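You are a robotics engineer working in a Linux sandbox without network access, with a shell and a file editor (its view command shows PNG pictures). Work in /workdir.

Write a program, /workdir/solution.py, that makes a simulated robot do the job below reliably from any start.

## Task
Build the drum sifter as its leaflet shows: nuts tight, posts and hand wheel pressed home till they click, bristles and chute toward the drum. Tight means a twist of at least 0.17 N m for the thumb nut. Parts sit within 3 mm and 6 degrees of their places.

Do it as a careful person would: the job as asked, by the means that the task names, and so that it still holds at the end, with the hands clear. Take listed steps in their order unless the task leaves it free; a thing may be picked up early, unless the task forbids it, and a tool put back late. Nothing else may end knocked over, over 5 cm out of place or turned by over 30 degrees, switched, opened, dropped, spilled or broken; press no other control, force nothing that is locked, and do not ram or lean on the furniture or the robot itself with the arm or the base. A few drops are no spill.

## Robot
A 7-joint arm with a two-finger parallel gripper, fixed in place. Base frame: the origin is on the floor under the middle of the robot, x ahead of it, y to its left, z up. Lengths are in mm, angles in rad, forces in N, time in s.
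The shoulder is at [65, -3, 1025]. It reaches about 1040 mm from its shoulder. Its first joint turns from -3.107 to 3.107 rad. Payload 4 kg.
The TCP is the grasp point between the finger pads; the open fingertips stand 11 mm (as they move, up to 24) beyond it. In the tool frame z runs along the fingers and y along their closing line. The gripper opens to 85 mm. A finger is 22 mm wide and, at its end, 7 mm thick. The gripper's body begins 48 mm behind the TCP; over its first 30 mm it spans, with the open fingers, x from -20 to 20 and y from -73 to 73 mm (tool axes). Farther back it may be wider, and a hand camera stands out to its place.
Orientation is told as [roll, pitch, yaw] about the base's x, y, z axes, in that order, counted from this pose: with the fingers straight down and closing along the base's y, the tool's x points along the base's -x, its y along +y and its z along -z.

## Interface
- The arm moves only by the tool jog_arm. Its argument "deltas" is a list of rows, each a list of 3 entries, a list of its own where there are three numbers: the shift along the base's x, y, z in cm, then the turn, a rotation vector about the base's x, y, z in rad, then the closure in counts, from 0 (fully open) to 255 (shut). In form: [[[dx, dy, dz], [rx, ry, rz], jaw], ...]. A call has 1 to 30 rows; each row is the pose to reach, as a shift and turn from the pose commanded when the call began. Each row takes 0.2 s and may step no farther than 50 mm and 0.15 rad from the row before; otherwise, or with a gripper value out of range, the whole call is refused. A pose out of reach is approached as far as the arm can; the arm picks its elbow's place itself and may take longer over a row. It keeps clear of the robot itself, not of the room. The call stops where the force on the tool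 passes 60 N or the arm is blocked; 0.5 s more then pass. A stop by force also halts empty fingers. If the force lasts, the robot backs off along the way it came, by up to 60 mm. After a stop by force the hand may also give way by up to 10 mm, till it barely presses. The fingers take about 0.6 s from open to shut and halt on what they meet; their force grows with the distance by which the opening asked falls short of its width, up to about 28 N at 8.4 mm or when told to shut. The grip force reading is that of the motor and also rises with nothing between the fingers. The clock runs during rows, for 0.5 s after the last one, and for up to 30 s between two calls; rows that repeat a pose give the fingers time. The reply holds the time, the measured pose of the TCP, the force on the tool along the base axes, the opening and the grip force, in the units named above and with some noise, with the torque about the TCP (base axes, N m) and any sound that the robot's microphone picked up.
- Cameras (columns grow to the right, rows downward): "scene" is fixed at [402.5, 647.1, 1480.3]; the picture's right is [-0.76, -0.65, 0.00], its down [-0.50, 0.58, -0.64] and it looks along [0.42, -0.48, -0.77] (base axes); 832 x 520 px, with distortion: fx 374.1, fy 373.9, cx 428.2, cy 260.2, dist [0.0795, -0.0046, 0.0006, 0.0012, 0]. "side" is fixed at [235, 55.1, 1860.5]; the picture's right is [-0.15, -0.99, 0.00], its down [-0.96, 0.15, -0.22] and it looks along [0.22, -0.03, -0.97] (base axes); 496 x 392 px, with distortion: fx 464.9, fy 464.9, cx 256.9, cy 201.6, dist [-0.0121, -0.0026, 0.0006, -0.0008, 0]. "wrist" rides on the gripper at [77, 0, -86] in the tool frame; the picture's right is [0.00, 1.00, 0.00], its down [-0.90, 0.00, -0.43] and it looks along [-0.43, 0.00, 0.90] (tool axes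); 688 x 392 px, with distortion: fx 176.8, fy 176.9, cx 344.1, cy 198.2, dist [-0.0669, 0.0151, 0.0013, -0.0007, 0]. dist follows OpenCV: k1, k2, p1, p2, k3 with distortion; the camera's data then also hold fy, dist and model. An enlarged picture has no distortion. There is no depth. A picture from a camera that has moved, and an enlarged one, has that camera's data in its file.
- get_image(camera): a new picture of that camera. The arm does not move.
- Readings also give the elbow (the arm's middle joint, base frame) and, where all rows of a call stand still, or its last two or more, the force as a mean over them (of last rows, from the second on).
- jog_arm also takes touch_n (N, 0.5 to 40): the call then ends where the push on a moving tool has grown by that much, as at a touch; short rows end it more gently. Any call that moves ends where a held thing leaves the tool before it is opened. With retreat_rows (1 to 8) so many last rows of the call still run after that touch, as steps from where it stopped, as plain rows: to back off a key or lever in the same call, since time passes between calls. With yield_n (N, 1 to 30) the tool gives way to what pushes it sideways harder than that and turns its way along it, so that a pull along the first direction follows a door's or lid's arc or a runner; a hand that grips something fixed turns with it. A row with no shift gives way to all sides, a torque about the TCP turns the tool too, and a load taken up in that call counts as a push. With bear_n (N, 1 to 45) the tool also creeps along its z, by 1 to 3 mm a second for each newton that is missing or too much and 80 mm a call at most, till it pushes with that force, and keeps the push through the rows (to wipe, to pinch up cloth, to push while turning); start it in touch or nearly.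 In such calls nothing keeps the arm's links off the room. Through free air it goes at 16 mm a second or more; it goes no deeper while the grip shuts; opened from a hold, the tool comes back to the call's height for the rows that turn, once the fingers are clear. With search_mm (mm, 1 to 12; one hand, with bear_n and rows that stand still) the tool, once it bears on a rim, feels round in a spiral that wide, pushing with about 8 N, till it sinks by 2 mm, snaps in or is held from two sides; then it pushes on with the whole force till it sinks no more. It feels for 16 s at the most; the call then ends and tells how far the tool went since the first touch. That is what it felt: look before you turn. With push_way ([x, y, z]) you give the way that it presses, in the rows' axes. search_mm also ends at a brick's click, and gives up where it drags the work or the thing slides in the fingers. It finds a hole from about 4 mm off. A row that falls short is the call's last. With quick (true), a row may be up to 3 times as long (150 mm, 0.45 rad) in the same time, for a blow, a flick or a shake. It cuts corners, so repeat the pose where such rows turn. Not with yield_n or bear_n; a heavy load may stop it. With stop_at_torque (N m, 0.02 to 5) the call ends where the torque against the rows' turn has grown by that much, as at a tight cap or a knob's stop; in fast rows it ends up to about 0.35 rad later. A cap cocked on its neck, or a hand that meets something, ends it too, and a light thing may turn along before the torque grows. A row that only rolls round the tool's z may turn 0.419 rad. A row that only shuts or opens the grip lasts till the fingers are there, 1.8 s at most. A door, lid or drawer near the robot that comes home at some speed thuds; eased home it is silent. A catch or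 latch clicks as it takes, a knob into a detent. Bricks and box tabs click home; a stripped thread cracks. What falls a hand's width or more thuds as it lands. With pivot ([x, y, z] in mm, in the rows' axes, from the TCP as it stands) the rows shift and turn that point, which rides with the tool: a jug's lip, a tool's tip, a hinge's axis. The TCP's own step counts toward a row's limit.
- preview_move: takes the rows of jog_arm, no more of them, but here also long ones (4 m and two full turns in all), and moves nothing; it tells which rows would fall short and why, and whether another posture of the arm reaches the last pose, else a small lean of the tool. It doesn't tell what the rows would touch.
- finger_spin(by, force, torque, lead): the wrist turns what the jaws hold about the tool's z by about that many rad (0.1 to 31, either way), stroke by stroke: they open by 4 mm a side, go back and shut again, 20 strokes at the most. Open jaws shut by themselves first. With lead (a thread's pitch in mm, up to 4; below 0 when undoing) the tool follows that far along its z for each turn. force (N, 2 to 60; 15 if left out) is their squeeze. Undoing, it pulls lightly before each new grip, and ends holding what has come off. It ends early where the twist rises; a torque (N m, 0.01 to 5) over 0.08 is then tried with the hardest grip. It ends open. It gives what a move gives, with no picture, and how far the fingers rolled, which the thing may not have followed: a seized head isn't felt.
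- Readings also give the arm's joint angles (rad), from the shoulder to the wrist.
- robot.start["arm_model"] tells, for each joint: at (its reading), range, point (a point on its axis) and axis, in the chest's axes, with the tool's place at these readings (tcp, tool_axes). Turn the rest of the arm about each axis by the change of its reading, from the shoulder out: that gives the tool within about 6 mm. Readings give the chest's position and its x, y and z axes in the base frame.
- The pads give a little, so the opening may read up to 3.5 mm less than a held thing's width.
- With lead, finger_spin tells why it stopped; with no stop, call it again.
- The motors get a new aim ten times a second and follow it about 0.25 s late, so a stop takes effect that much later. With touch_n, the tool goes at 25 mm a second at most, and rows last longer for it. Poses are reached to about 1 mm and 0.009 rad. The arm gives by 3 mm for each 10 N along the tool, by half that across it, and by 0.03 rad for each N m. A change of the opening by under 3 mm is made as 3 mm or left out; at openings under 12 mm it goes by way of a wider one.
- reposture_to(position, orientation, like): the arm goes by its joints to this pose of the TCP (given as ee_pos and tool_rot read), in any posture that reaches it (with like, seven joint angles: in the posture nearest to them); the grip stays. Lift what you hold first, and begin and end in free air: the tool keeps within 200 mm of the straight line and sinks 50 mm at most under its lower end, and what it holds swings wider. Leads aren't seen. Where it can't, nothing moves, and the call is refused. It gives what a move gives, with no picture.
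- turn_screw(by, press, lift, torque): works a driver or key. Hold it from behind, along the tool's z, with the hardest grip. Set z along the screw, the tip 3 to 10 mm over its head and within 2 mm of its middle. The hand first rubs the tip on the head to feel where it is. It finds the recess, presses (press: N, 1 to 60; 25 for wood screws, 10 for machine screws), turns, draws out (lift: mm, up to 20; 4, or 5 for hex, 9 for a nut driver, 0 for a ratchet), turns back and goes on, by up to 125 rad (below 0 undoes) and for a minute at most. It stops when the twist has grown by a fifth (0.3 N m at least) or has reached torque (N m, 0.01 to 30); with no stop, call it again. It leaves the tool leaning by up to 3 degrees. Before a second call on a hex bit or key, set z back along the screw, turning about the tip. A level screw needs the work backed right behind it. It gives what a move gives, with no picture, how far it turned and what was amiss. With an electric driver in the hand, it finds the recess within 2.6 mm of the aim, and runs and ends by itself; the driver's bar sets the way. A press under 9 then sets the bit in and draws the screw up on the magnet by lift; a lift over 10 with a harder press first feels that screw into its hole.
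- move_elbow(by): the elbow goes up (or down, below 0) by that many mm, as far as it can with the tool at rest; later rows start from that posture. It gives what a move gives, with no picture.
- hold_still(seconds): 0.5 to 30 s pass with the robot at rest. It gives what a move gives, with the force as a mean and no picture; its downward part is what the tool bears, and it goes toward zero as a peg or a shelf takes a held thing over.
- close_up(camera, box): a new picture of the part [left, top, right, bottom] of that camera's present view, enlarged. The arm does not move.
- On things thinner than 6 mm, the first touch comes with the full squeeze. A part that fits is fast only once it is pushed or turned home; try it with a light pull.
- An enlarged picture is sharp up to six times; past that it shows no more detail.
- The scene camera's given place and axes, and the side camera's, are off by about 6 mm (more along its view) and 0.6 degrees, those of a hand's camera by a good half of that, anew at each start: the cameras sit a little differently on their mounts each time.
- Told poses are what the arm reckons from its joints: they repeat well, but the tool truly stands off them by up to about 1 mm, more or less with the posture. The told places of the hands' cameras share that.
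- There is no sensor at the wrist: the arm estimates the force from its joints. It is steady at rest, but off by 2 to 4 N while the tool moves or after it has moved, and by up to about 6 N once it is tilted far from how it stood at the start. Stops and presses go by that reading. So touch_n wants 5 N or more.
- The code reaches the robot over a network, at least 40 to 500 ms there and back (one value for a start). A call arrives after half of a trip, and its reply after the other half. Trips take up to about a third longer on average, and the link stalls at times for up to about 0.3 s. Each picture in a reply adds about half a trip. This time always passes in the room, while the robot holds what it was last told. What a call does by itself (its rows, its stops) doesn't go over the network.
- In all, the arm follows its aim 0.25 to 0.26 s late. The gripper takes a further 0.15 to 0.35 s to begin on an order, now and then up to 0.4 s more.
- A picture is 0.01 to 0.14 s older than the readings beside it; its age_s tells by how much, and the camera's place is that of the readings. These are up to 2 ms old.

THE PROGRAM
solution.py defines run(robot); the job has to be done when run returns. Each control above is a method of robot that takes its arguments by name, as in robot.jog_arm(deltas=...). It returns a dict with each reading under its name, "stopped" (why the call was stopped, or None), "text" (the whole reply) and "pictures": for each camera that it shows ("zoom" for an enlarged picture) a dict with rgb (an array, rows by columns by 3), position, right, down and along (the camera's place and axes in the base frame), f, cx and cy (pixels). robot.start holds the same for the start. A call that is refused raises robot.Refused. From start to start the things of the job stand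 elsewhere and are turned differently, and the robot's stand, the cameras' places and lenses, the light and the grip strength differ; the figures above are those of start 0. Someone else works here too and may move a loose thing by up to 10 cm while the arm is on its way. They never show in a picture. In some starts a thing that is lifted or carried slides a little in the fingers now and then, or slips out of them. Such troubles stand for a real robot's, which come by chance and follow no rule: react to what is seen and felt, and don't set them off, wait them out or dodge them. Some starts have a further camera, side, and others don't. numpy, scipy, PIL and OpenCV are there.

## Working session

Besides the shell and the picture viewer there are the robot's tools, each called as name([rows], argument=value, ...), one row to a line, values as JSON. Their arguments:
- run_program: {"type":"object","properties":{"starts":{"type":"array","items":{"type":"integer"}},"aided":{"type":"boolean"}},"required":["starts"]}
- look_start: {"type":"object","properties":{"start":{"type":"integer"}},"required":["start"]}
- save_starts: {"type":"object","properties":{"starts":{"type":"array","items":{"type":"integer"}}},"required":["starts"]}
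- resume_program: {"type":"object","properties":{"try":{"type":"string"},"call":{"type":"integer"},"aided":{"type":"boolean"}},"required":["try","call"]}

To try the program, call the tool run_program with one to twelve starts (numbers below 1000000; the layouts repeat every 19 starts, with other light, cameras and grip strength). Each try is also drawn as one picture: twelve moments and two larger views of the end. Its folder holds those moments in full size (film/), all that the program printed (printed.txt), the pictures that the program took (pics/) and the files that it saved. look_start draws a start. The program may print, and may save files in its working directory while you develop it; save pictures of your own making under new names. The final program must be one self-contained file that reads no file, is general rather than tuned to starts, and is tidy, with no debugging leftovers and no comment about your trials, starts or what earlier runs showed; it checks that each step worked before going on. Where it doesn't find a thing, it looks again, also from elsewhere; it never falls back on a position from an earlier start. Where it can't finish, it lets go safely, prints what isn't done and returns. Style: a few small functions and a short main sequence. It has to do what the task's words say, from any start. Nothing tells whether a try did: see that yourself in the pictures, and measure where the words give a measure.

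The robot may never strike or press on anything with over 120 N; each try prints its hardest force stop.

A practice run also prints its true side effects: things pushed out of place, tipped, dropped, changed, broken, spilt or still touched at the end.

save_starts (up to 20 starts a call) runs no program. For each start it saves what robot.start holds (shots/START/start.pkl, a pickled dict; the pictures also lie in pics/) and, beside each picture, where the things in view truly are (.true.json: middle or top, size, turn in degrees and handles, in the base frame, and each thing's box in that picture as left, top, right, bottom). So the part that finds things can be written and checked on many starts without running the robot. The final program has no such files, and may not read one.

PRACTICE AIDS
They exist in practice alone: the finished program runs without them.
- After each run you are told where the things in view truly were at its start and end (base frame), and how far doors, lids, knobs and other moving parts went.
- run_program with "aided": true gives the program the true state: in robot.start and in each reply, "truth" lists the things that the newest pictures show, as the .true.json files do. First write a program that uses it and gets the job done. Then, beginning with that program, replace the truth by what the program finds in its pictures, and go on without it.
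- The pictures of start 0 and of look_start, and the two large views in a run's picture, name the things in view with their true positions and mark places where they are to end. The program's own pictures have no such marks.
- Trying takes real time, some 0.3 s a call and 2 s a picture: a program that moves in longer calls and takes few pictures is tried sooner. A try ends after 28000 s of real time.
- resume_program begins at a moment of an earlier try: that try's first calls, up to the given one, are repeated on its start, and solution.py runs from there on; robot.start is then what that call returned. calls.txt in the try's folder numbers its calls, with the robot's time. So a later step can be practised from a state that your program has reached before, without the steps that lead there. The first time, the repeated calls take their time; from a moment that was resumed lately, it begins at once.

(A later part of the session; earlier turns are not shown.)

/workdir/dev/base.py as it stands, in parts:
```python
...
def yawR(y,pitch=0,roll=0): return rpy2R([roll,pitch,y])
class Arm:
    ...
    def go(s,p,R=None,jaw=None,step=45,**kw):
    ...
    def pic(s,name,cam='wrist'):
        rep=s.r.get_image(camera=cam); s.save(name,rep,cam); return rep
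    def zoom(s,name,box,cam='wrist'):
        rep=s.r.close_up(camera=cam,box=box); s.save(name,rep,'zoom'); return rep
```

View /workdir/pics/a.png

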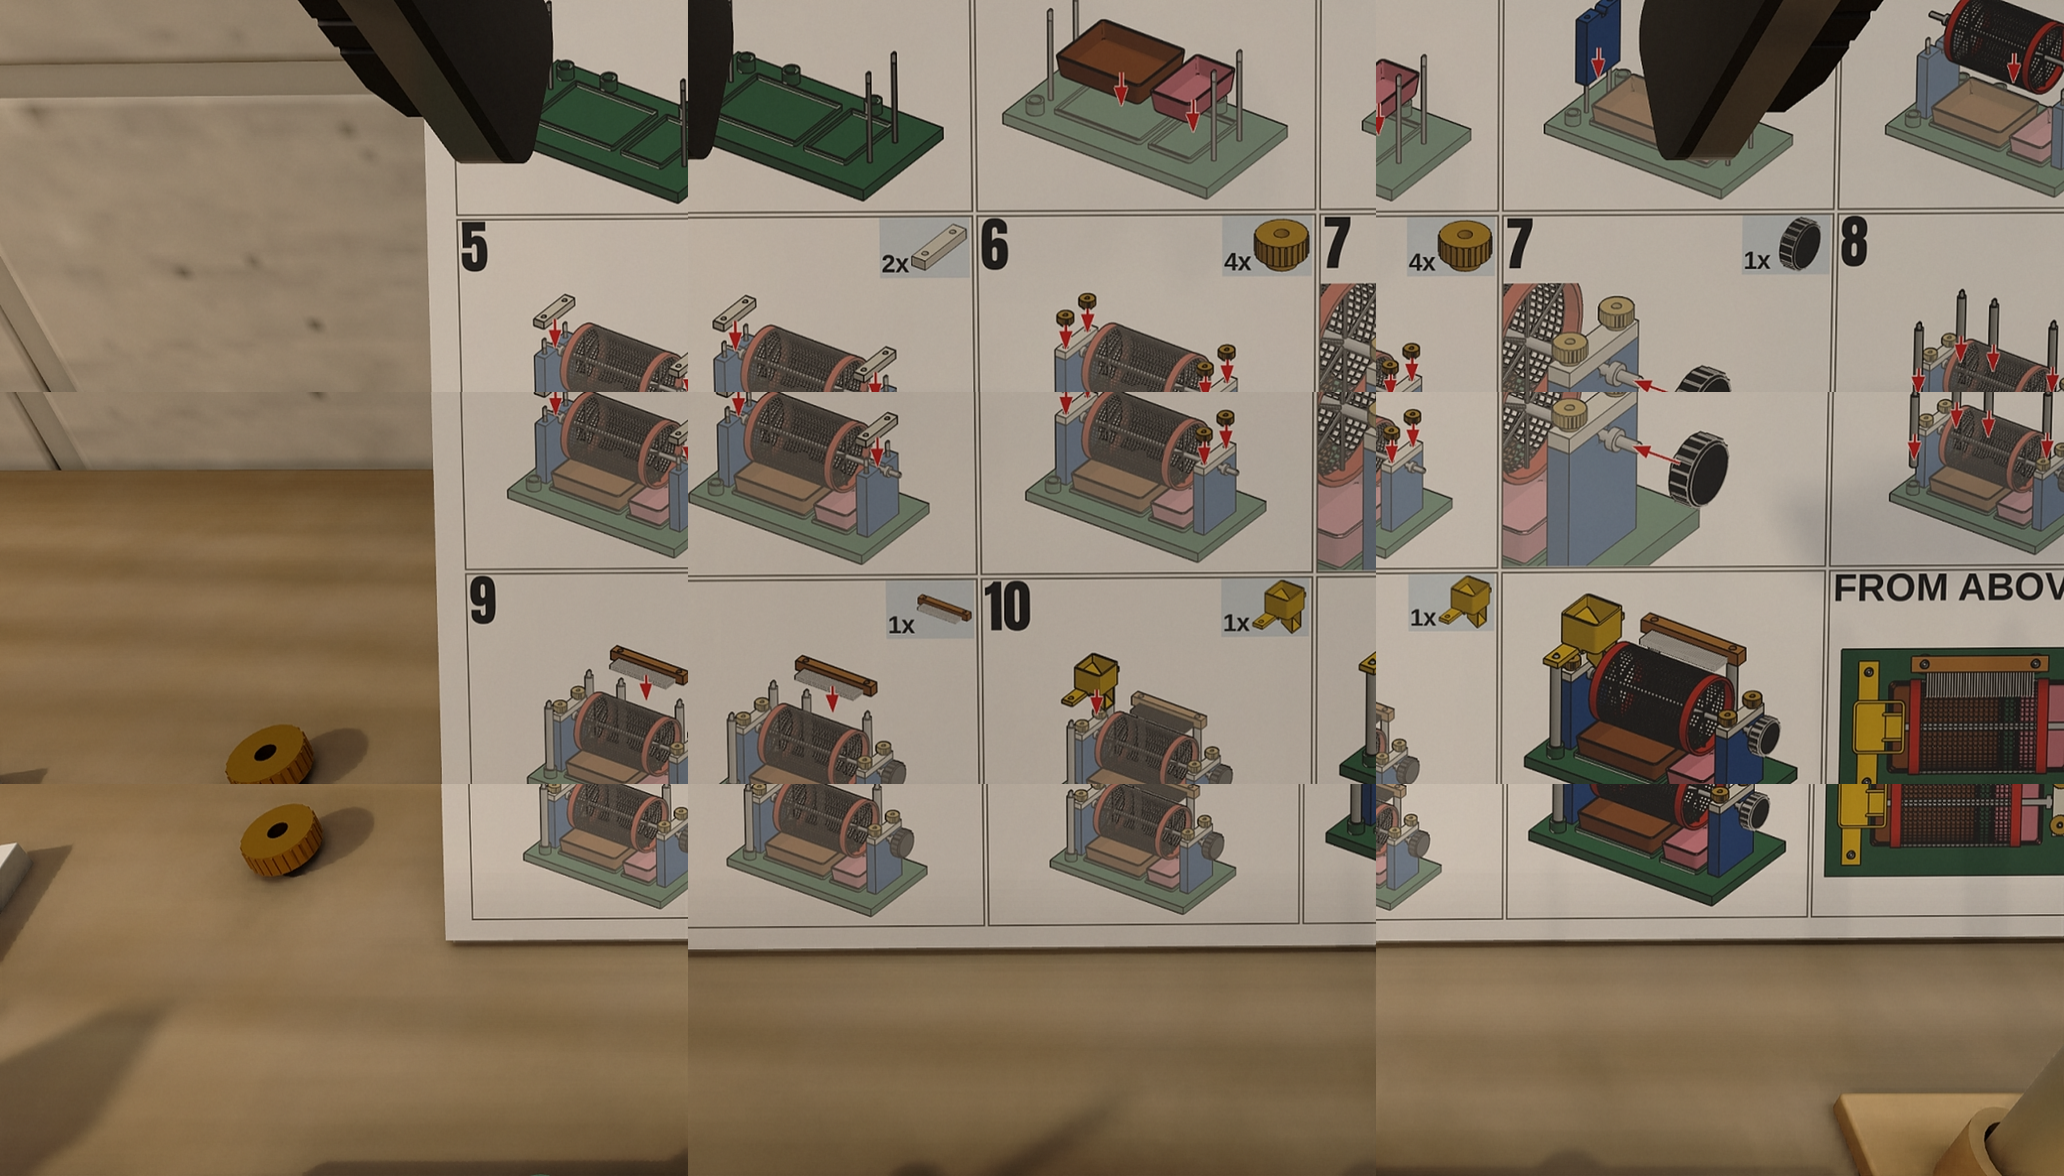

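```bash
cd /workdir; cat >> dev/base.py <<'E'
CP=np.array([77,0,-86.]); CR=np.array([[0,1,0],[-.9027,0,-.4303],[-.4303,0,.9027]])
def box_at(a,X,rad):
    c=CR@(a.R.T@(np.array(X,float)-a.p)-CP)
    x,y=c[:2]/c[2]; r2=x*x+y*y; k=1-.0669*r2+.0151*r2*r2
    u,v=344+176.8*x*k,198+176.8*y*k
    h=max(33,rad*176.8/c[2]); w=h*688/392
    h=min(h,196); w=min(w,344)
    u=np.clip(u,w,688-w); v=np.clip(v,h,392-h)
    return [int(u-w),int(v-h),int(u+w),int(v+h)]
def look(a,name,X,rad,dist,yaw=0,elev=0,off=.43,zmin=935):
    # camera at dist from X, elev off the vertical; X sits `off` rad above the picture's centre
    R=yawR(yaw,-(elev+off-.445))
    d=Rot.from_euler('z',yaw).as_matrix()@np.array([np.sin(elev),0,-np.cos(elev)])
    p=np.array(X,float)-d*dist-R@CP
    if p[2]<zmin: print('low',name,p)
    if np.linalg.norm(p[:2]-a.p[:2])>60 and min(p[2],a.p[2])<940:
        a.go([a.p[0],a.p[1],max(a.p[2],950)]); a.go([p[0],p[1],max(p[2],950)],R)
    a.go(p,R)
    return a.zoom(name,box_at(a,X,rad))
E
cat dev/base.py > solution.py; cat >> solution.py <<'E'
def run(robot):
    a=Arm(robot)
    r=a.go([400,100,1080])
    r=a.go([680,-40,1030],yawR(0,-0.55))
    r=a.pic('leaf')
    a.zoom('l1',[280,135,395,201]);a.zoom('l2',[280,190,395,256]);a.zoom('l3',[280,240,395,306])
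    B=[600,55,750]
    look(a,'base0',B,100,300)
    look(a,'base1',B,110,330,0,.6)
    look(a,'base2',B,150,330,1.2,.5)
    look(a,'base3',B,150,330,-1.2,.5)
    look(a,'stand0',[605,380,849],50,200)
    look(a,'stand1',[605,380,810],70,260,0,.7)
    look(a,'stand2',[605,380,810],70,260,1.3,.6)
    look(a,'hop0',[405,331,800],50,240)
    look(a,'hop1',[405,331,785],55,260,0,.6)
    look(a,'hop2',[405,331,785],60,260,1.5,.6)
    look(a,'hop3',[405,331,785],55,260,2.6,.7)
    look(a,'nut0',[509,398,756],20,270,0,.5)
    look(a,'keep0',[506,329,756],30,270,0,0)
    look(a,'pan0',[416,143,756],60,270,0,0)
    look(a,'pan1',[400,80,756],70,270,0,.6)
    look(a,'drum0',[376,-233,802],95,280,0,0)
    look(a,'drum1',[376,-233,802],95,280,-1.4,.8)
    look(a,'drum2',[376,-360,802],40,250,0,0)
    look(a,'drum3',[376,-110,802],40,250,0,0)
    look(a,'brush0',[552,-206,760],50,270,0,0)
    look(a,'brush1',[552,-206,760],50,290,0,.7)
    look(a,'wheel0',[563,-371,752],30,270,0,0)
    look(a,'wheel1',[563,-371,752],30,330,0,1.0)
    look(a,'post0',[658,-230,899],55,200,0,0)
    look(a,'post1',[658,-230,830],90,300,0,.9)
E
```

```text
(no output)
```

run_program(starts=[0])

```text
start 0: the program ran to its end; ended at 95 s after 66 calls; force stops 0; side effects: none; picture: runs/004_start0/film.png
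truly, at the start (base frame, mm): long catch pan middle [416.0, 143.0, 755.0], turned -88.0 degrees; short catch pan middle [380.0, -1.0, 755.0], turned 108.0 degrees; drum stand middle [605.0, 405.0, 799.0], turned -90.0 degrees; axle keeper middle [724.0, 336.0, 746.0], turned 101.0 degrees; drum stand middle [605.0, 355.0, 799.0], turned -90.0 degrees; axle keeper middle [506.0, 329.0, 755.0], turned -12.0 degrees; mesh drum middle [376.0, -233.0, 802.0], turned 176.0 degrees; drum brush middle [552.0, -206.0, 758.0], turned -90.0 degrees; feed hopper middle [405.0, 331.0, 784.0], turned -8.0 degrees; thumb nut middle [430.0, 452.0, 747.0], turned -25.0 degrees; thumb nut middle [509.0, 398.0, 756.0], turned -110.0 degrees; thumb nut middle [730.0, 419.0, 747.0], turned 61.0 degrees; thumb nut middle [767.0, 241.0, 747.0], turned 94.0 degrees; hand wheel middle [563.0, -371.0, 752.0], turned -48.0 degrees; metal post middle [658.0, -155.0, 824.0], turned -90.0 degrees; metal post middle [658.0, -205.0, 824.0], turned -90.0 degrees
truly, at the end (base frame, mm): long catch pan middle [416.0, 143.0, 755.0], turned -88.0 degrees; short catch pan middle [380.0, -1.0, 755.0], turned 108.0 degrees; drum stand middle [605.0, 405.0, 799.0], turned -90.0 degrees; axle keeper middle [724.0, 336.0, 746.0], turned 101.0 degrees; drum stand middle [605.0, 355.0, 799.0], turned -90.0 degrees; axle keeper middle [506.0, 329.0, 755.0], turned -12.0 degrees; mesh drum middle [376.0, -233.0, 802.0], turned 176.0 degrees; drum brush middle [552.0, -206.0, 758.0], turned -90.0 degrees; feed hopper middle [405.0, 331.0, 784.0], turned -8.0 degrees; thumb nut middle [430.0, 452.0, 747.0], turned -25.0 degrees; thumb nut middle [509.0, 398.0, 756.0], turned -110.0 degrees; thumb nut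 middle [730.0, 419.0, 747.0], turned 61.0 degrees; thumb nut middle [767.0, 241.0, 747.0], turned 94.0 degrees; hand wheel middle [563.0, -371.0, 752.0], turned -48.0 degrees; metal post middle [658.0, -155.0, 824.0], turned -90.0 degrees; metal post middle [658.0, -205.0, 824.0], turned -90.0 degrees
low wheel0 [ 638.70138604 -371.          934.85471813]
```

```bash
cd /workdir; cat > dev/mont.py <<'E'
import sys,cv2,numpy as np,glob,os
# mont.py dir cols [flip] names...
d=sys.argv[1]; cols=int(sys.argv[2]); names=sys.argv[3:]
flip=names[0]=='flip'
if flip: names=names[1:]
d=sorted(glob.glob(d))[-1]
ims=[]
for n in names:
  for f in sorted(glob.glob(f'{d}/{n}.png')):
    im=cv2.imread(f)
    if flip: im=im[::-1,::-1].copy()
    k=min(688/im.shape[1],392/im.shape[0]); im=cv2.resize(im,None,fx=k,fy=k) if abs(k-1)>.02 else im
    o=np.zeros((392,688,3),np.uint8); o[:min(392,im.shape[0]),:min(688,im.shape[1])]=im[:392,:688]
    cv2.putText(o,os.path.basename(f)[:-4],(4,16),0,.55,(255,255,0),1); ims.append(o)
while len(ims)%cols: ims.append(np.zeros_like(ims[0]))
cv2.imwrite('/workdir/pics/a.png',np.vstack([np.hstack(ims[i:i+cols]) for i in range(0,len(ims),cols)]))
E
cat runs/004*/printed.txt; python3 dev/mont.py 'runs/004*' 2 flip l1 l2 base0 base1 base2 base3
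```

```text
low wheel0 [ 638.70138604 -371.          934.85471813]
```

View /workdir/pics/a.png

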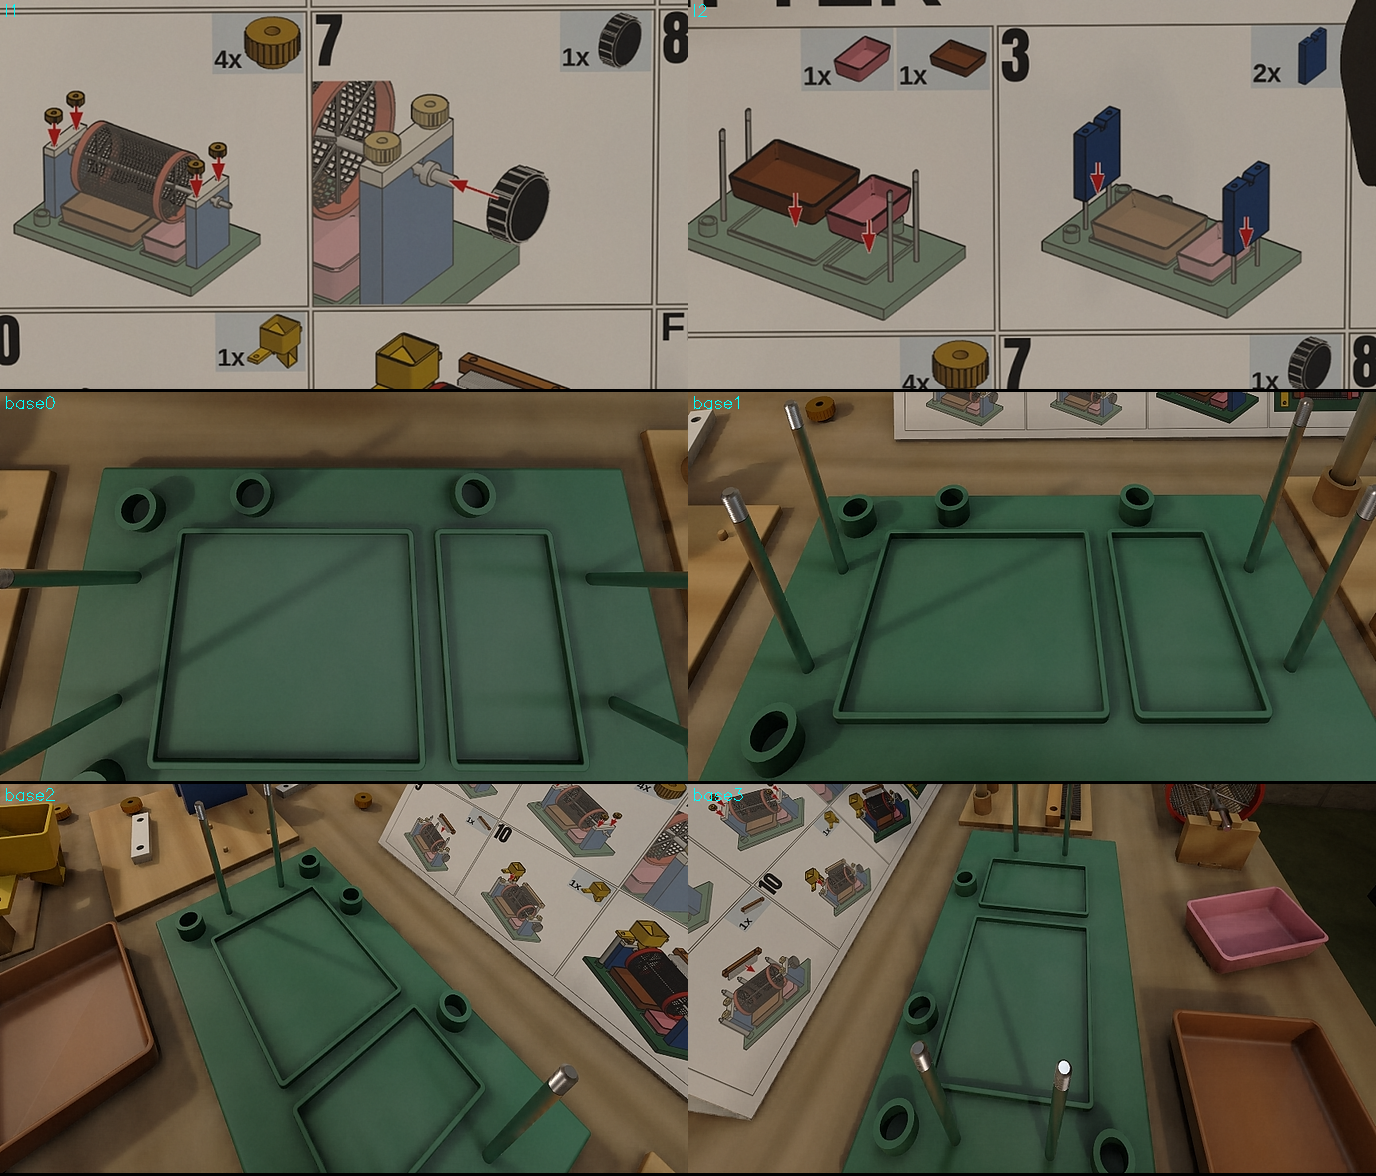

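```bash
cd /workdir; python3 dev/mont.py 'runs/004*' 3 flip stand0 stand1 stand2 hop0 hop1 hop2 hop3 nut0 keep0; cp pics/a.png pics/b.png;  python3 dev/mont.py 'runs/004*' 3 flip pan0 pan1 drum0 drum1 drum2 drum3 brush0 brush1 wheel0 wheel1 post0 post1
```

```text
(no output)
```

View /workdir/pics/b.png

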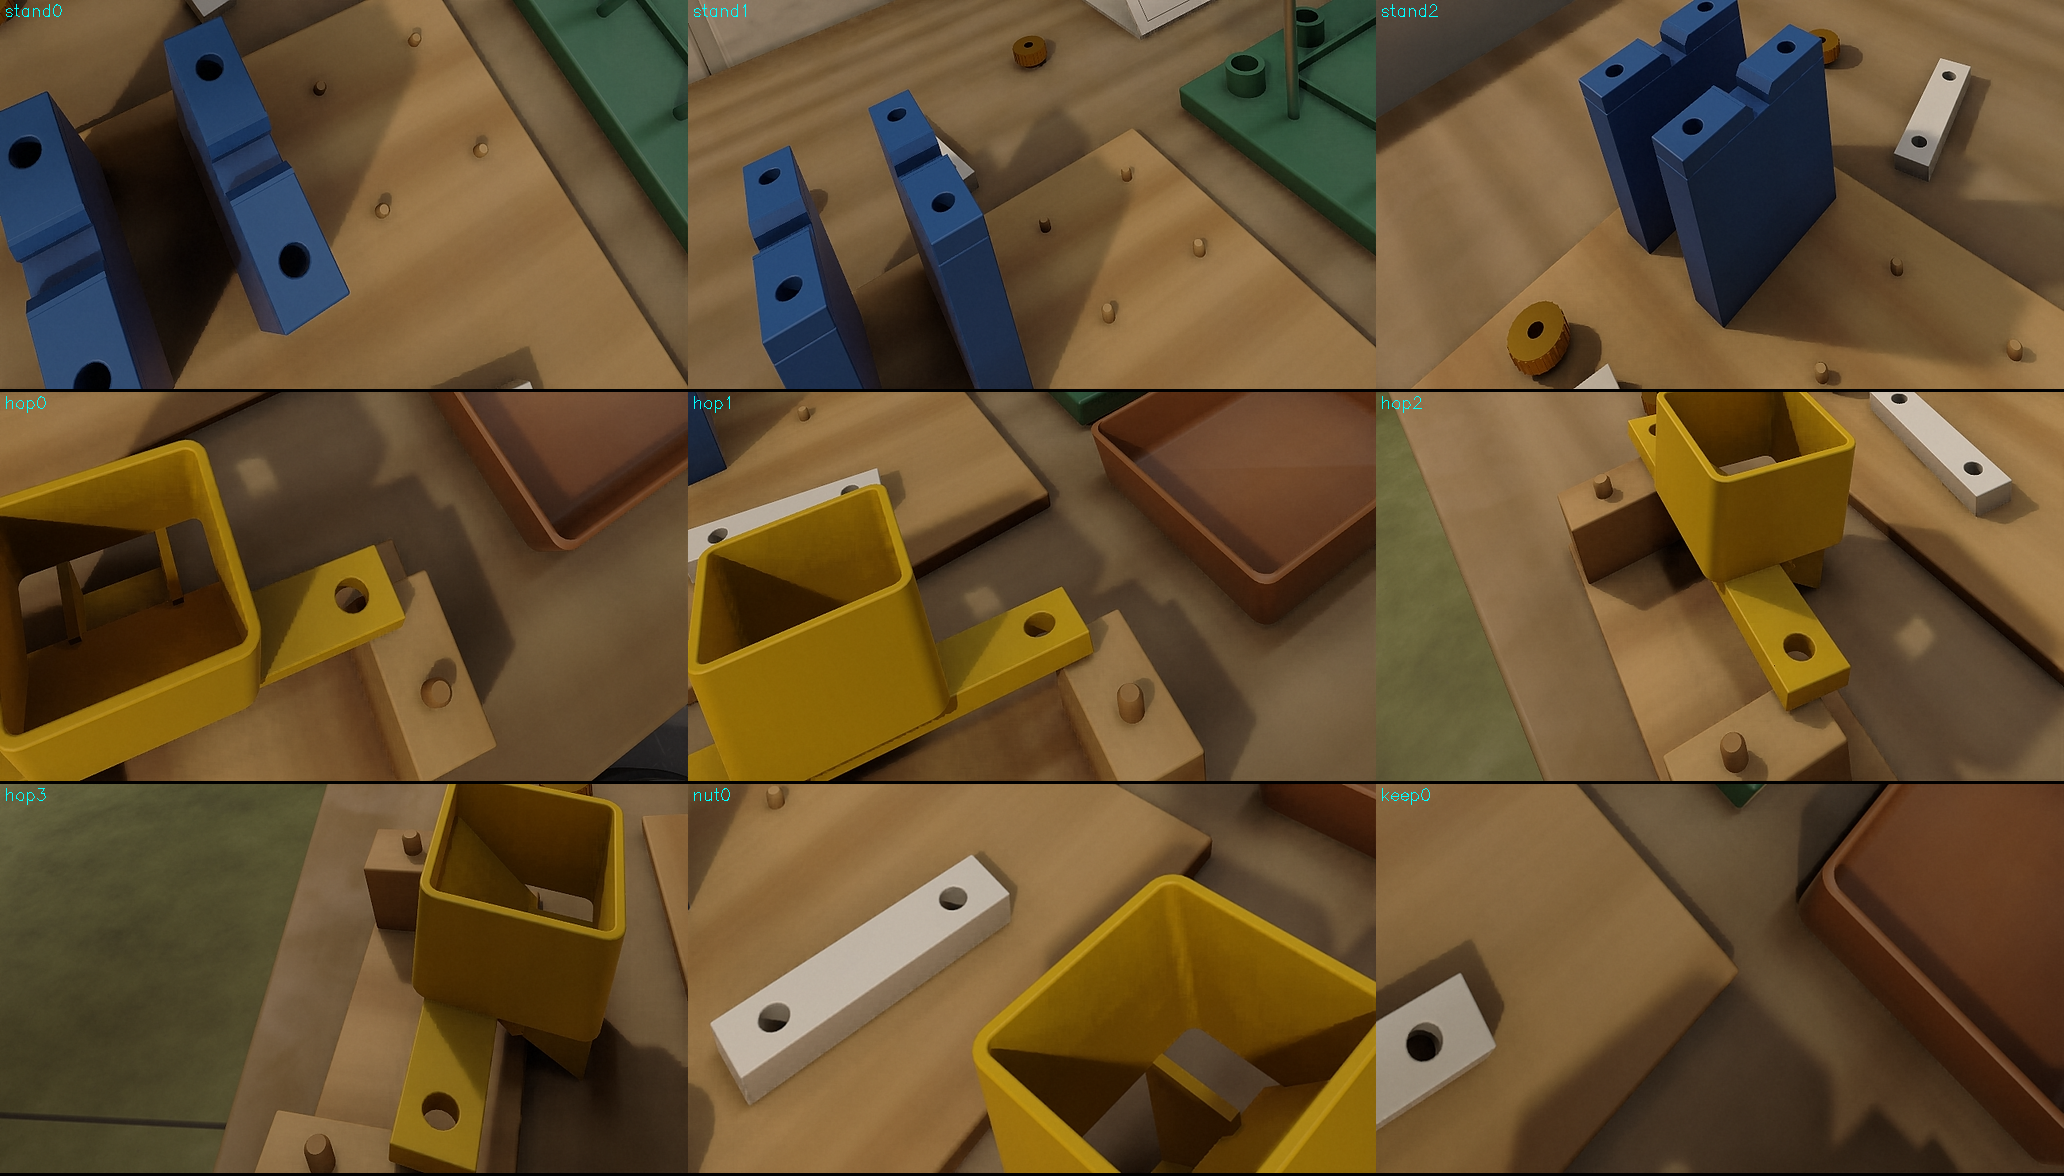

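View /workdir/pics/a.png

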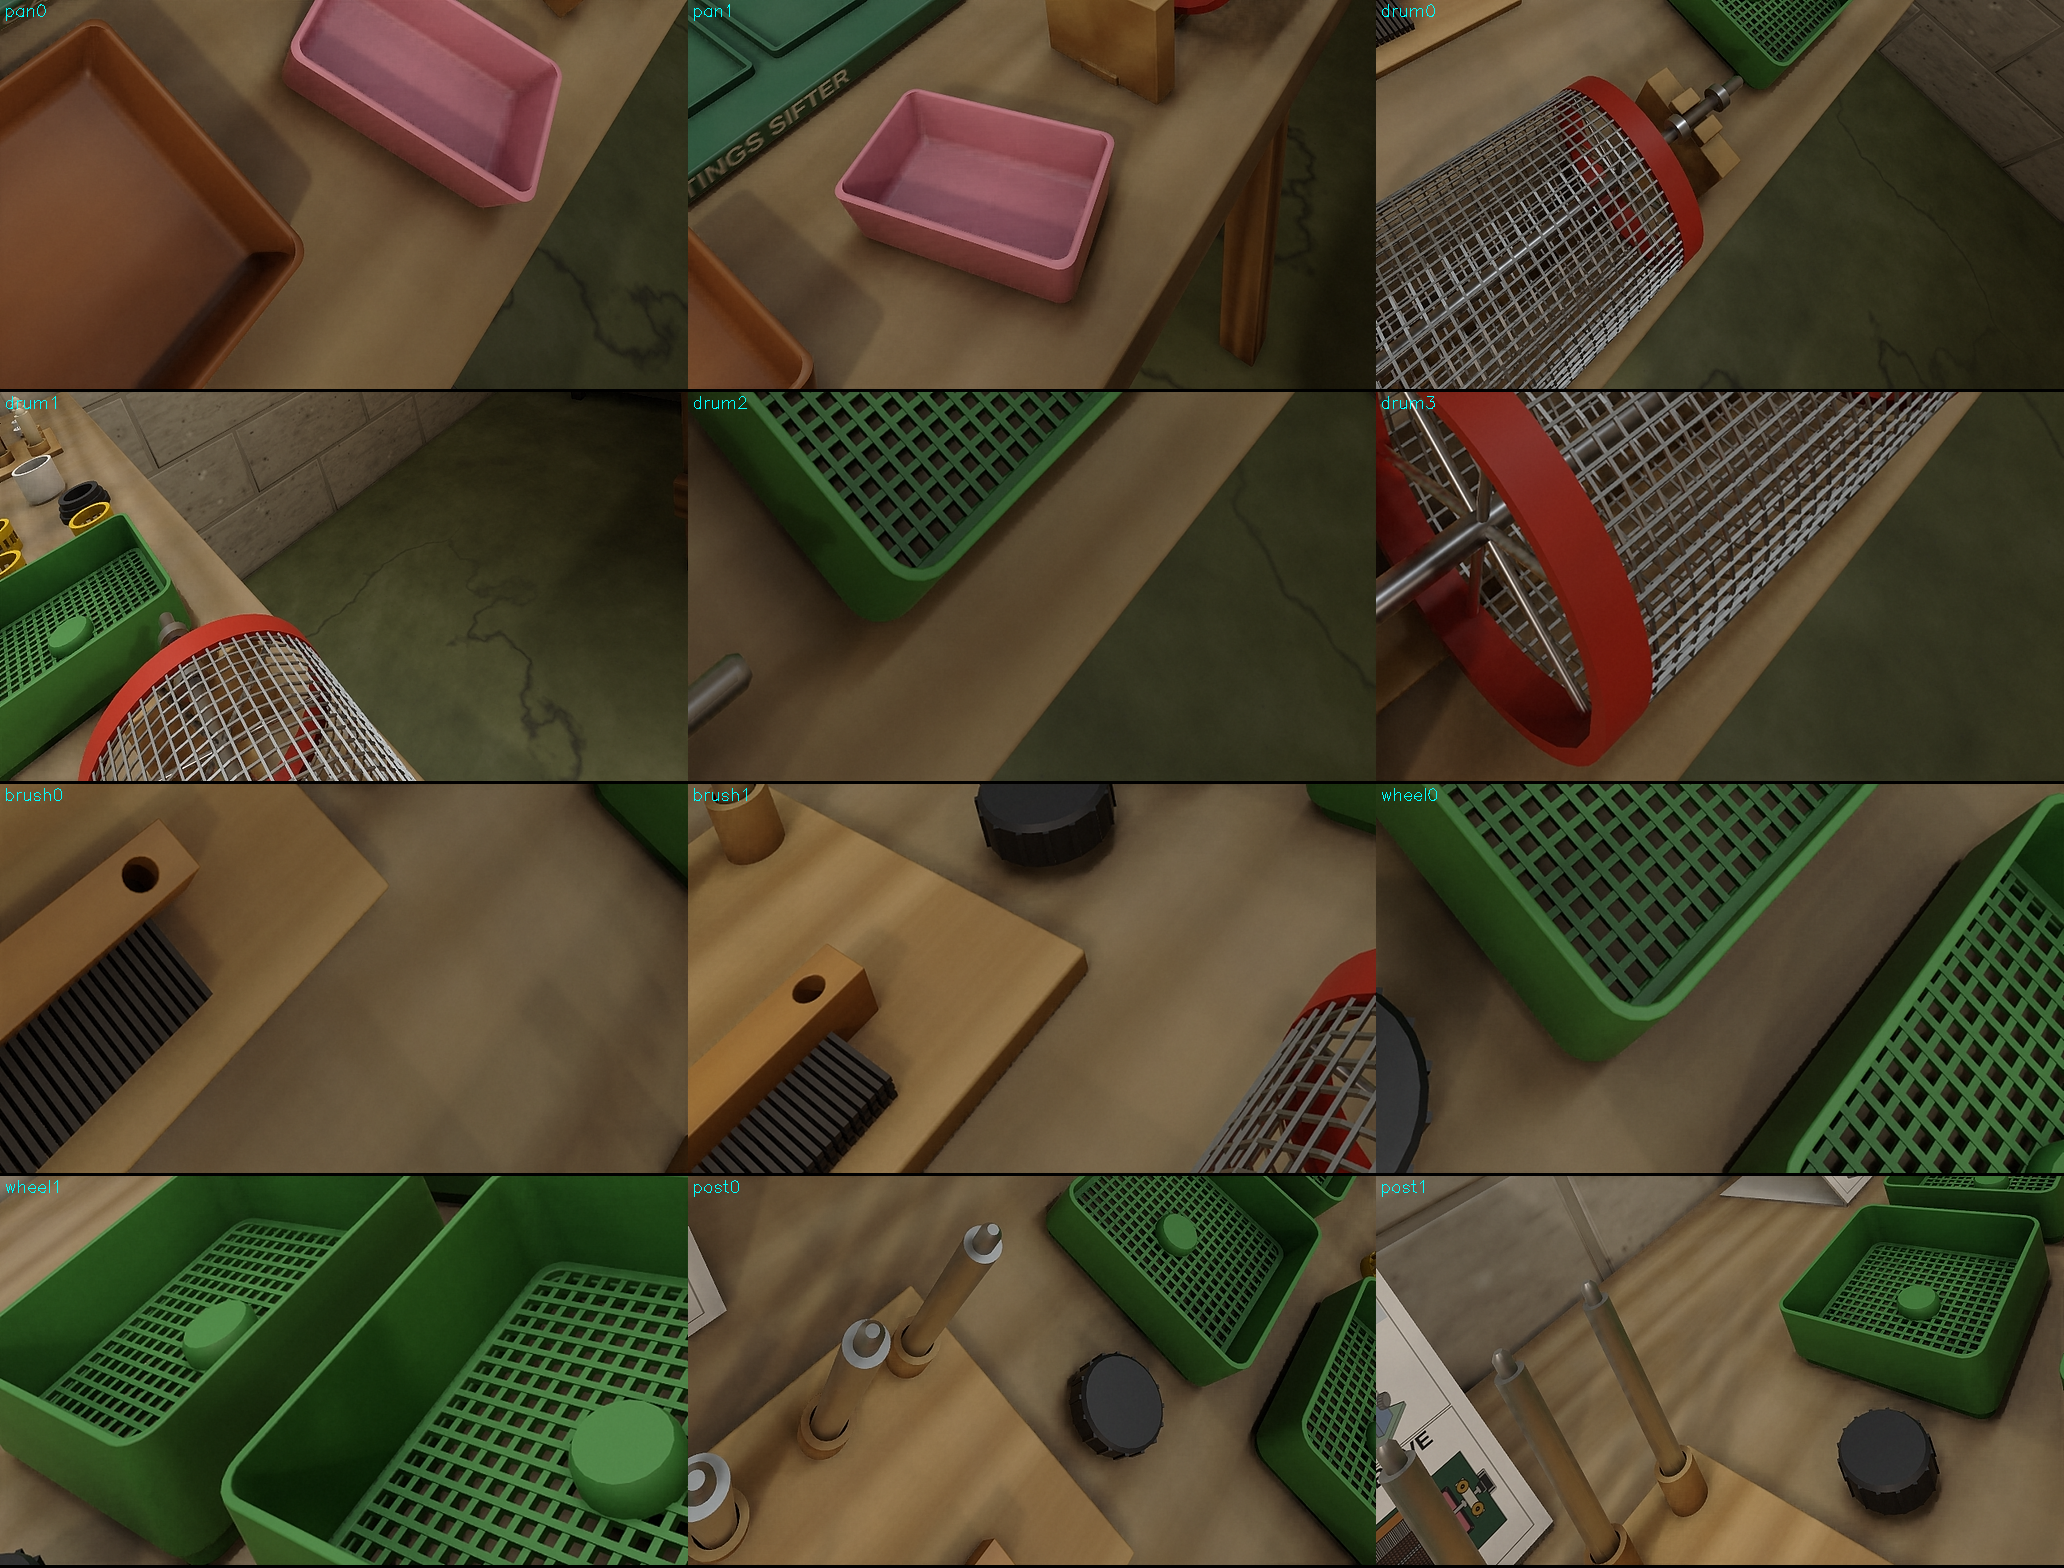

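```bash
cd /workdir/runs/004*; python3 - <<'E'
import pickle,glob,os,json
for n in 'leaf base0 base1 base2 base3 stand0 hop0 hop3 drum0 post1'.split():
    d=pickle.load(open(n+'.pkl','rb')); print(n,list(d)[:14],d['text'][:80]); p=d['pic']; print('   ',p['position'],p['right'],p['along'],p['f'],p['cx'],p['cy'],p['rgb'].shape)
E
head -20 calls.txt; tail -3 calls.txt
```

```text
leaf ['stopped', 'text', 'taken', 'pic'] taken
    [ 568.2  -38.5 1062. ] [1.0e-04 1.0e+00 2.8e-03] [ 0.8398  0.0014 -0.5428] 176.8 344.1 198.2 (392, 688, 3)
base0 ['stopped', 'text', '2.80 times; it has an f, cx and cy of its own', 'pic'] 2.80 times; it has an f, cx and cy of its own
    [ 599.2   57.1 1048.8] [4.0e-04 1.0e+00 3.1e-03] [ 0.4165  0.0026 -0.9092] 494.4 344.9 433.9 (389, 688, 3)
base1 ['stopped', 'text', '2.80 times; it has an f, cx and cy of its own', 'pic'] 2.80 times; it has an f, cx and cy of its own
    [ 413.6   55.8 1021.9] [9.0e-04 1.0e+00 2.7e-03] [ 8.566e-01  6.000e-04 -5.161e-01] 494.4 344.9 433.9 (389, 688, 3)
base2 ['stopped', 'text', '2.03 times; it has an f, cx and cy of its own', 'pic'] 2.03 times; it has an f, cx and cy of its own
    [ 503.4  -67.5 1035. ] [-0.8011  0.5984 -0.0096] [ 0.4914  0.6485 -0.5813] 358.3 344.2 372.2 (389, 688, 3)
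base3 ['stopped', 'text', '2.03 times; it has an f, cx and cy of its own', 'pic'] 2.03 times; it has an f, cx and cy of its own
    [ 557.1  221.  1035.4] [ 0.9944  0.1049 -0.0059] [ 0.0819 -0.808  -0.5834] 358.3 344.2 372.2 (389, 688, 3)
stand0 ['stopped', 'text', '3.75 times; it has an f, cx and cy of its own', 'pic'] 3.75 times; it has an f, cx and cy of its own
    [ 573.   381.9 1041. ] [ 0.4824  0.8616 -0.1577] [ 0.4171 -0.3844 -0.8235] 662.8 345.6 509.4 (389, 688, 3)
hop0 ['stopped', 'text', '4.51 times; it has an f, cx and cy of its own', 'pic'] 4.51 times; it has an f, cx and cy of its own
    [ 373.1  333.1 1031.5] [ 0.4788  0.8634 -0.1593] [ 0.419  -0.3841 -0.8227] 797.3 346.0 570.4 (389, 688, 3)
hop3 ['stopped', 'text', '4.40 times; it has an f, cx and cy of its own', 'pic'] 4.40 times; it has an f, cx and cy of its own
    [419.2 137.4 987.5] [-0.9701 -0.1558  0.1864] [-0.2191  0.8926 -0.394 ] 777.3 346.2 561.3 (389, 688, 3)
drum0 ['stopped', 'text', '2.73 times; it has an f, cx and cy of its own', 'pic'] 2.73 times; it has an f, cx and cy of its own
    [ 348.9 -199.8 1062.8] [ 0.6934  0.6352 -0.34  ] [ 0.2424 -0.65   -0.7202] 483.4 344.9 427.3 (389, 688, 3)
post1 ['stopped', 'text', '3.09 times; it has an f, cx and cy of its own', 'pic'] 3.09 times; it has an f, cx and cy of its own
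    [ 406.7 -196.9 1028.1] [0.6989 0.6317 0.3352] [ 0.7129 -0.6522 -0.2576] 547.1 345.2 457.3 (389, 688, 3)
1 2.8 s jog_arm
2 5.3 s jog_arm
3 5.5 s get_image
4 6.0 s close_up
5 6.3 s close_up
6 6.7 s close_up
7 8.5 s jog_arm
8 8.8 s close_up
9 11.7 s jog_arm
10 11.9 s close_up
11 15.6 s jog_arm
12 15.9 s close_up
13 20.3 s jog_arm
14 20.6 s close_up
15 23.4 s jog_arm
16 23.6 s close_up
17 26.6 s jog_arm
18 26.9 s close_up
19 29.9 s jog_arm
20 30.1 s close_up
64 91.6 s close_up
65 94.6 s jog_arm
66 94.8 s close_up
```

```bash
cd /workdir; cat > dev/kin.py <<'E'
import numpy as np, pickle
from scipy.spatial.transform import Rotation as Rot
def rx(a): return Rot.from_euler('x',a).as_matrix()
def ry(a): return Rot.from_euler('y',a).as_matrix()
def rz(a): return Rot.from_euler('z',a).as_matrix()
for s in [0,5,9]:
  m=pickle.load(open(f'shots/{s}/start.pkl','rb'))['arm_model']
  def fk(q):
    T=np.eye(4)
    for a,p,d in zip(m['axis'],m['point'],np.array(q)-m['at']):
        a=np.array(a)/np.linalg.norm(a);R=Rot.from_rotvec(a*d).as_matrix(); E=np.eye(4);E[:3,:3]=R;E[:3,3]=p-R@p; T=T@E
    F=np.eye(4);F[:3,:3]=np.array(m['tool_axes']).T;F[:3,3]=m['tcp']
    return T@F
  print(np.round(fk(np.zeros(7)),3))
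  rng=np.random.default_rng(0)
  for k in range(3):
    q=rng.uniform(-1.5,1.5,7)
    A=rz(q[0])@ry(q[1]); B=A@rz(-q[2])@ry(q[3]); C=B@rz(-q[4])@ry(q[5])@rz(-q[6])
    p=np.array([60,0,0])+A[:,2]*420.8+B[:,2]*314.4+C[:,2]*309.5
    T=fk(q); print(np.round(T[:3,3]-p,1),np.round(C.T@T[:3,:3],2).ravel())
E
python3 dev/kin.py
```

```text
[[-1.000000e+00 -0.000000e+00 -0.000000e+00  5.995000e+01]
 [ 0.000000e+00 -1.000000e+00 -0.000000e+00  1.333000e+00]
 [-0.000000e+00 -0.000000e+00  1.000000e+00  1.044635e+03]
 [ 0.000000e+00  0.000000e+00  0.000000e+00  1.000000e+00]]
[ -5.5 -12.4  -7.8] [-1.  0. -0. -0. -1.  0. -0.  0.  1.]
[14.6  1.3 -1.3] [-1.  0.  0. -0. -1.  0.  0.  0.  1.]
[ 8.5 -0.2  9.4] [-1. -0. -0.  0. -1.  0. -0.  0.  1.]
[[-1.000000e+00  0.000000e+00  0.000000e+00  6.007600e+01]
 [-0.000000e+00 -1.000000e+00 -0.000000e+00  1.358000e+00]
 [ 0.000000e+00 -0.000000e+00  1.000000e+00  1.044669e+03]
 [ 0.000000e+00  0.000000e+00  0.000000e+00  1.000000e+00]]
[ -5.4 -12.5  -7.8] [-1. -0. -0.  0. -1. -0. -0.  0.  1.]
[14.6  1.5 -1.4] [-1.  0. -0. -0. -1. -0. -0. -0.  1.]
[ 8.5 -0.1  9.6] [-1.  0.  0. -0. -1. -0.  0. -0.  1.]
[[-1.000000e+00  0.000000e+00 -0.000000e+00  5.975300e+01]
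 [-0.000000e+00 -1.000000e+00 -0.000000e+00  1.332000e+00]
 [-0.000000e+00 -0.000000e+00  1.000000e+00  1.044609e+03]
 [ 0.000000e+00  0.000000e+00  0.000000e+00  1.000000e+00]]
[ -5.6 -12.5  -7.9] [-1.  0.  0. -0. -1. -0.  0. -0.  1.]
[14.5  1.2 -1.4] [-1.  0. -0. -0. -1.  0. -0.  0.  1.]
[ 8.5 -0.3  9.2] [-1.  0. -0. -0. -1.  0. -0.  0.  1.]
```

```bash
cd /workdir; cat > dev/base.py <<'E'
import numpy as np, cv2, pickle, time
from scipy.spatial.transform import Rotation as Rot
def rx(a): c,s=np.cos(a),np.sin(a); return np.array([[1,0,0],[0,c,-s],[0,s,c]])
def ry(a): c,s=np.cos(a),np.sin(a); return np.array([[c,0,s],[0,1,0],[-s,0,c]])
def rz(a): c,s=np.cos(a),np.sin(a); return np.array([[c,-s,0],[s,c,0],[0,0,1]])
R0=np.diag([-1.,1,-1])
def rpy2R(r): return Rot.from_euler('xyz',r).as_matrix()@R0
def yawR(y,pitch=0,roll=0): return rpy2R([roll,pitch,y])
SH=np.array([60,0,1025.]); L1,L2,L3=420.8,314.4,309.5
def fk(q):
    A=rz(q[0])@ry(q[1]); B=A@rz(-q[2])@ry(q[3]); C=B@rz(-q[4])@ry(q[5])@rz(np.pi-q[6])
    return SH+A[:,2]*L1+B[:,2]*L2+C[:,2]*L3, C
def ik(p,R):
    W=p-L3*R[:,2]-SH; d=np.linalg.norm(W)
    q4=np.arccos(np.clip((d*d-L1*L1-L2*L2)/(2*L1*L2),-1,1)); q1=np.arctan2(W[1],W[0])
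    q2=np.arctan2(np.hypot(W[0],W[1]),W[2])-np.arctan2(L2*np.sin(q4),L1+L2*np.cos(q4))
    M=(rz(q1)@ry(q2+q4)).T@R@rz(np.pi)
    return np.array([q1,q2,0,q4,-np.arctan2(M[1,2],M[0,2]),np.arccos(np.clip(M[2,2],-1,1)),-np.arctan2(M[2,1],-M[2,0])])
def okq(q): return .25<q[3]<2.45 and .25<q[5]<1.98 and abs(q[6])<2.9 and abs(q[4])<2.9
class Arm:
    def __init__(s,robot):
        s.r=robot; s.jaw=0; s.take(robot.start)
    def take(s,r):
        s.last=r; s.p=np.array(r['ee_pos'],float); s.R=rpy2R(r['tool_rot']); s.q=np.array(r['joint angles'])
        if r.get('stopped'): print('STOP',r['stopped'],'|',r['text'].replace('\n','; ')[:300])
        return r
    def path(s,poses,jaw=None,**kw):
        jaw=s.jaw if jaw is None else jaw; s.jaw=jaw
        while poses:
            ch,poses=poses[:30],poses[30:]
            r=s.take(s.r.jog_arm(deltas=[[((p-s.p)/10).tolist(),Rot.from_matrix(R@s.R.T).as_rotvec().tolist(),int(jaw)] for p,R in ch],**kw))
            if r['stopped']: break
        return r
    def go(s,p,R=None,jaw=None,step=45,**kw):
        p=np.array(p,float); R=s.R if R is None else R
        rv=Rot.from_matrix(R@s.R.T).as_rotvec()
        n=int(max(1,np.ceil(np.linalg.norm(p-s.p)/step),np.ceil(np.linalg.norm(rv)/.13)))
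        return s.path([(s.p+(p-s.p)*k/n,Rot.from_rotvec(rv*k/n).as_matrix()@s.R) for k in range(1,n+1)],jaw,**kw)
    def travel(s,p,R,zs=960,jaw=None):
        p=np.array(p,float)
        if np.linalg.norm(p[:2]-s.p[:2])<50 : zs=0
        if s.p[2]<zs: s.go([s.p[0],s.p[1],zs])
        pb=np.array([p[0],p[1],max(p[2],zs)])
        qa,qb=ik(s.p,s.R),ik(pb,R)
        if not okq(qb): print('bad q',qb.round(2))
        if abs(qa[6]-s.q[6])>3.2: qa[6]+=2*np.pi*np.sign(s.q[6]-qa[6])
        for n in range(1,200):
            P=[(s.p+(pb-s.p)*t,fk(qa+(qb-qa)*t)[1]) for t in np.linspace(0,1,n+1)]
            if np.linalg.norm(pb-s.p)/n<44 and max(Rot.from_matrix(a[1]@b[1].T).magnitude() for a,b in zip(P,P[1:]))<.13: break
        s.path(P[1:],jaw)
        if np.linalg.norm(p-s.p)>3: s.go(p,R)
        return s.last
    def save(s,name,rep,key):
        p=rep['pictures'][key]
        cv2.imwrite(name+'.png',p['rgb'][:,:,::-1]); d=dict(pic=p,p=s.p,R=s.R,q=s.q,w=s.last['gripper_width'])
        pickle.dump(d,open(name+'.pkl','wb'))
    def pic(s,name,cam='wrist'):
        rep=s.r.get_image(camera=cam); s.save(name,rep,cam); return rep
    def zoom(s,name,box,cam='wrist'):
        rep=s.r.close_up(camera=cam,box=box); s.save(name,rep,'zoom'); return rep
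CP=np.array([77,0,-86.]); CR=np.array([[0,1,0],[-.9027,0,-.4303],[-.4303,0,.9027]])
def box_at(a,X,rad):
    c=CR@(a.R.T@(np.array(X,float)-a.p)-CP)
    x,y=c[:2]/c[2]; r2=x*x+y*y; k=1-.0669*r2+.0151*r2*r2
    u,v=344+176.8*x*k,198+176.8*y*k
    h=max(33,rad*176.8/c[2]); w=h*688/392
    h=min(h,196); w=min(w,344)
    u=np.clip(u,w,688-w); v=np.clip(v,h,392-h)
    return [int(u-w),int(v-h),int(u+w),int(v+h)]
def look(a,name,X,rad,dist,yaw=0,elev=0,off=.2,zmin=915):
    R=yawR(yaw,-(elev+off-.445))
    d=rz(yaw)@np.array([np.sin(elev),0,-np.cos(elev)])
    p=np.array(X,float)-d*dist-R@CP
    if p[2]<zmin: print('low',name,p); p-=d*(zmin-p[2])/np.cos(elev)
    if not okq(ik(p,R)): print('skip',name,ik(p,R).round(2)); return
    a.travel(p,R); print(name,(a.p-p).round(1),a.q.round(2),ik(p,R).round(2))
    return a.zoom(name,box_at(a,X,rad))
E
cat dev/base.py > solution.py; cat >> solution.py <<'E'
def run(robot):
    a=Arm(robot); pi=np.pi
    a.travel([400,100,1050],yawR(-1.5))
    a.pic('open'); a.zoom('openz',[244,200,444,314])
    for j in [100,180,255]:
        a.path([(a.p,a.R)]*4,jaw=j); print(j,a.last['gripper_width']); a.zoom(f'jaw{j}',[244,200,444,314])
        a.zoom(f'jaws{j}',[480,200,832,420],'scene')
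    a.path([(a.p,a.R)]*4,jaw=0)
    B=[600,55,780]
    for i,(y,e) in enumerate([(-.5,0),(-.5,.5),(-1.57,.45),(1.57,.45),(pi,.1),(2.3,.2),(-2.3,.2),(1.2,0)]):
        look(a,f'base{i}',B,140,310,y,e)
    look(a,'stand0',[605,380,849],50,200,0,0)
    look(a,'stand1',[605,380,810],70,260,0,.7)
    look(a,'stand2',[605,380,810],70,260,1.57,.6)
    look(a,'hop0',[405,331,800],55,240,0,0)
    look(a,'hop1',[405,331,785],60,260,0,.6)
    look(a,'hop2',[405,331,785],60,260,1.57,.7)
    look(a,'hop3',[405,331,785],55,260,pi,.8,0)
    look(a,'hop4',[405,331,785],55,260,-1.57,.9,0)
    look(a,'nut0',[430,452,747],20,300,-1.57,.9,0)
    look(a,'nut1',[430,452,747],20,240,-1.57,0)
    look(a,'keep0',[506,329,756],35,270,0,0)
    look(a,'pan0',[416,143,756],70,270,-1.57,0)
    look(a,'pan1',[400,80,756],90,270,-1.57,.6)
    look(a,'pan2',[400,80,756],70,270,pi,.6)
    look(a,'drum0',[376,-233,802],95,280,pi,0)
    look(a,'drum1',[376,-233,802],95,280,pi,.6)
    look(a,'drum2',[376,-350,802],40,220,pi,0)
    look(a,'drum3',[376,-120,802],40,220,pi,0)
    look(a,'drum4',[376,-120,802],60,250,-1.57,.7)
    look(a,'drum5',[376,-350,802],60,250,1.57,.7)
    look(a,'brush0',[552,-206,760],50,270,pi,0)
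    look(a,'brush1',[552,-206,760],50,290,0,.7)
    look(a,'wheel0',[563,-371,752],30,270,pi,0)
    look(a,'wheel1',[563,-371,752],30,330,-1.57,1.0,0)
    look(a,'post0',[658,-230,899],55,200,0,0)
    look(a,'post1',[658,-230,830],90,300,0,.9,0)
E
```

```text
(no output)
```

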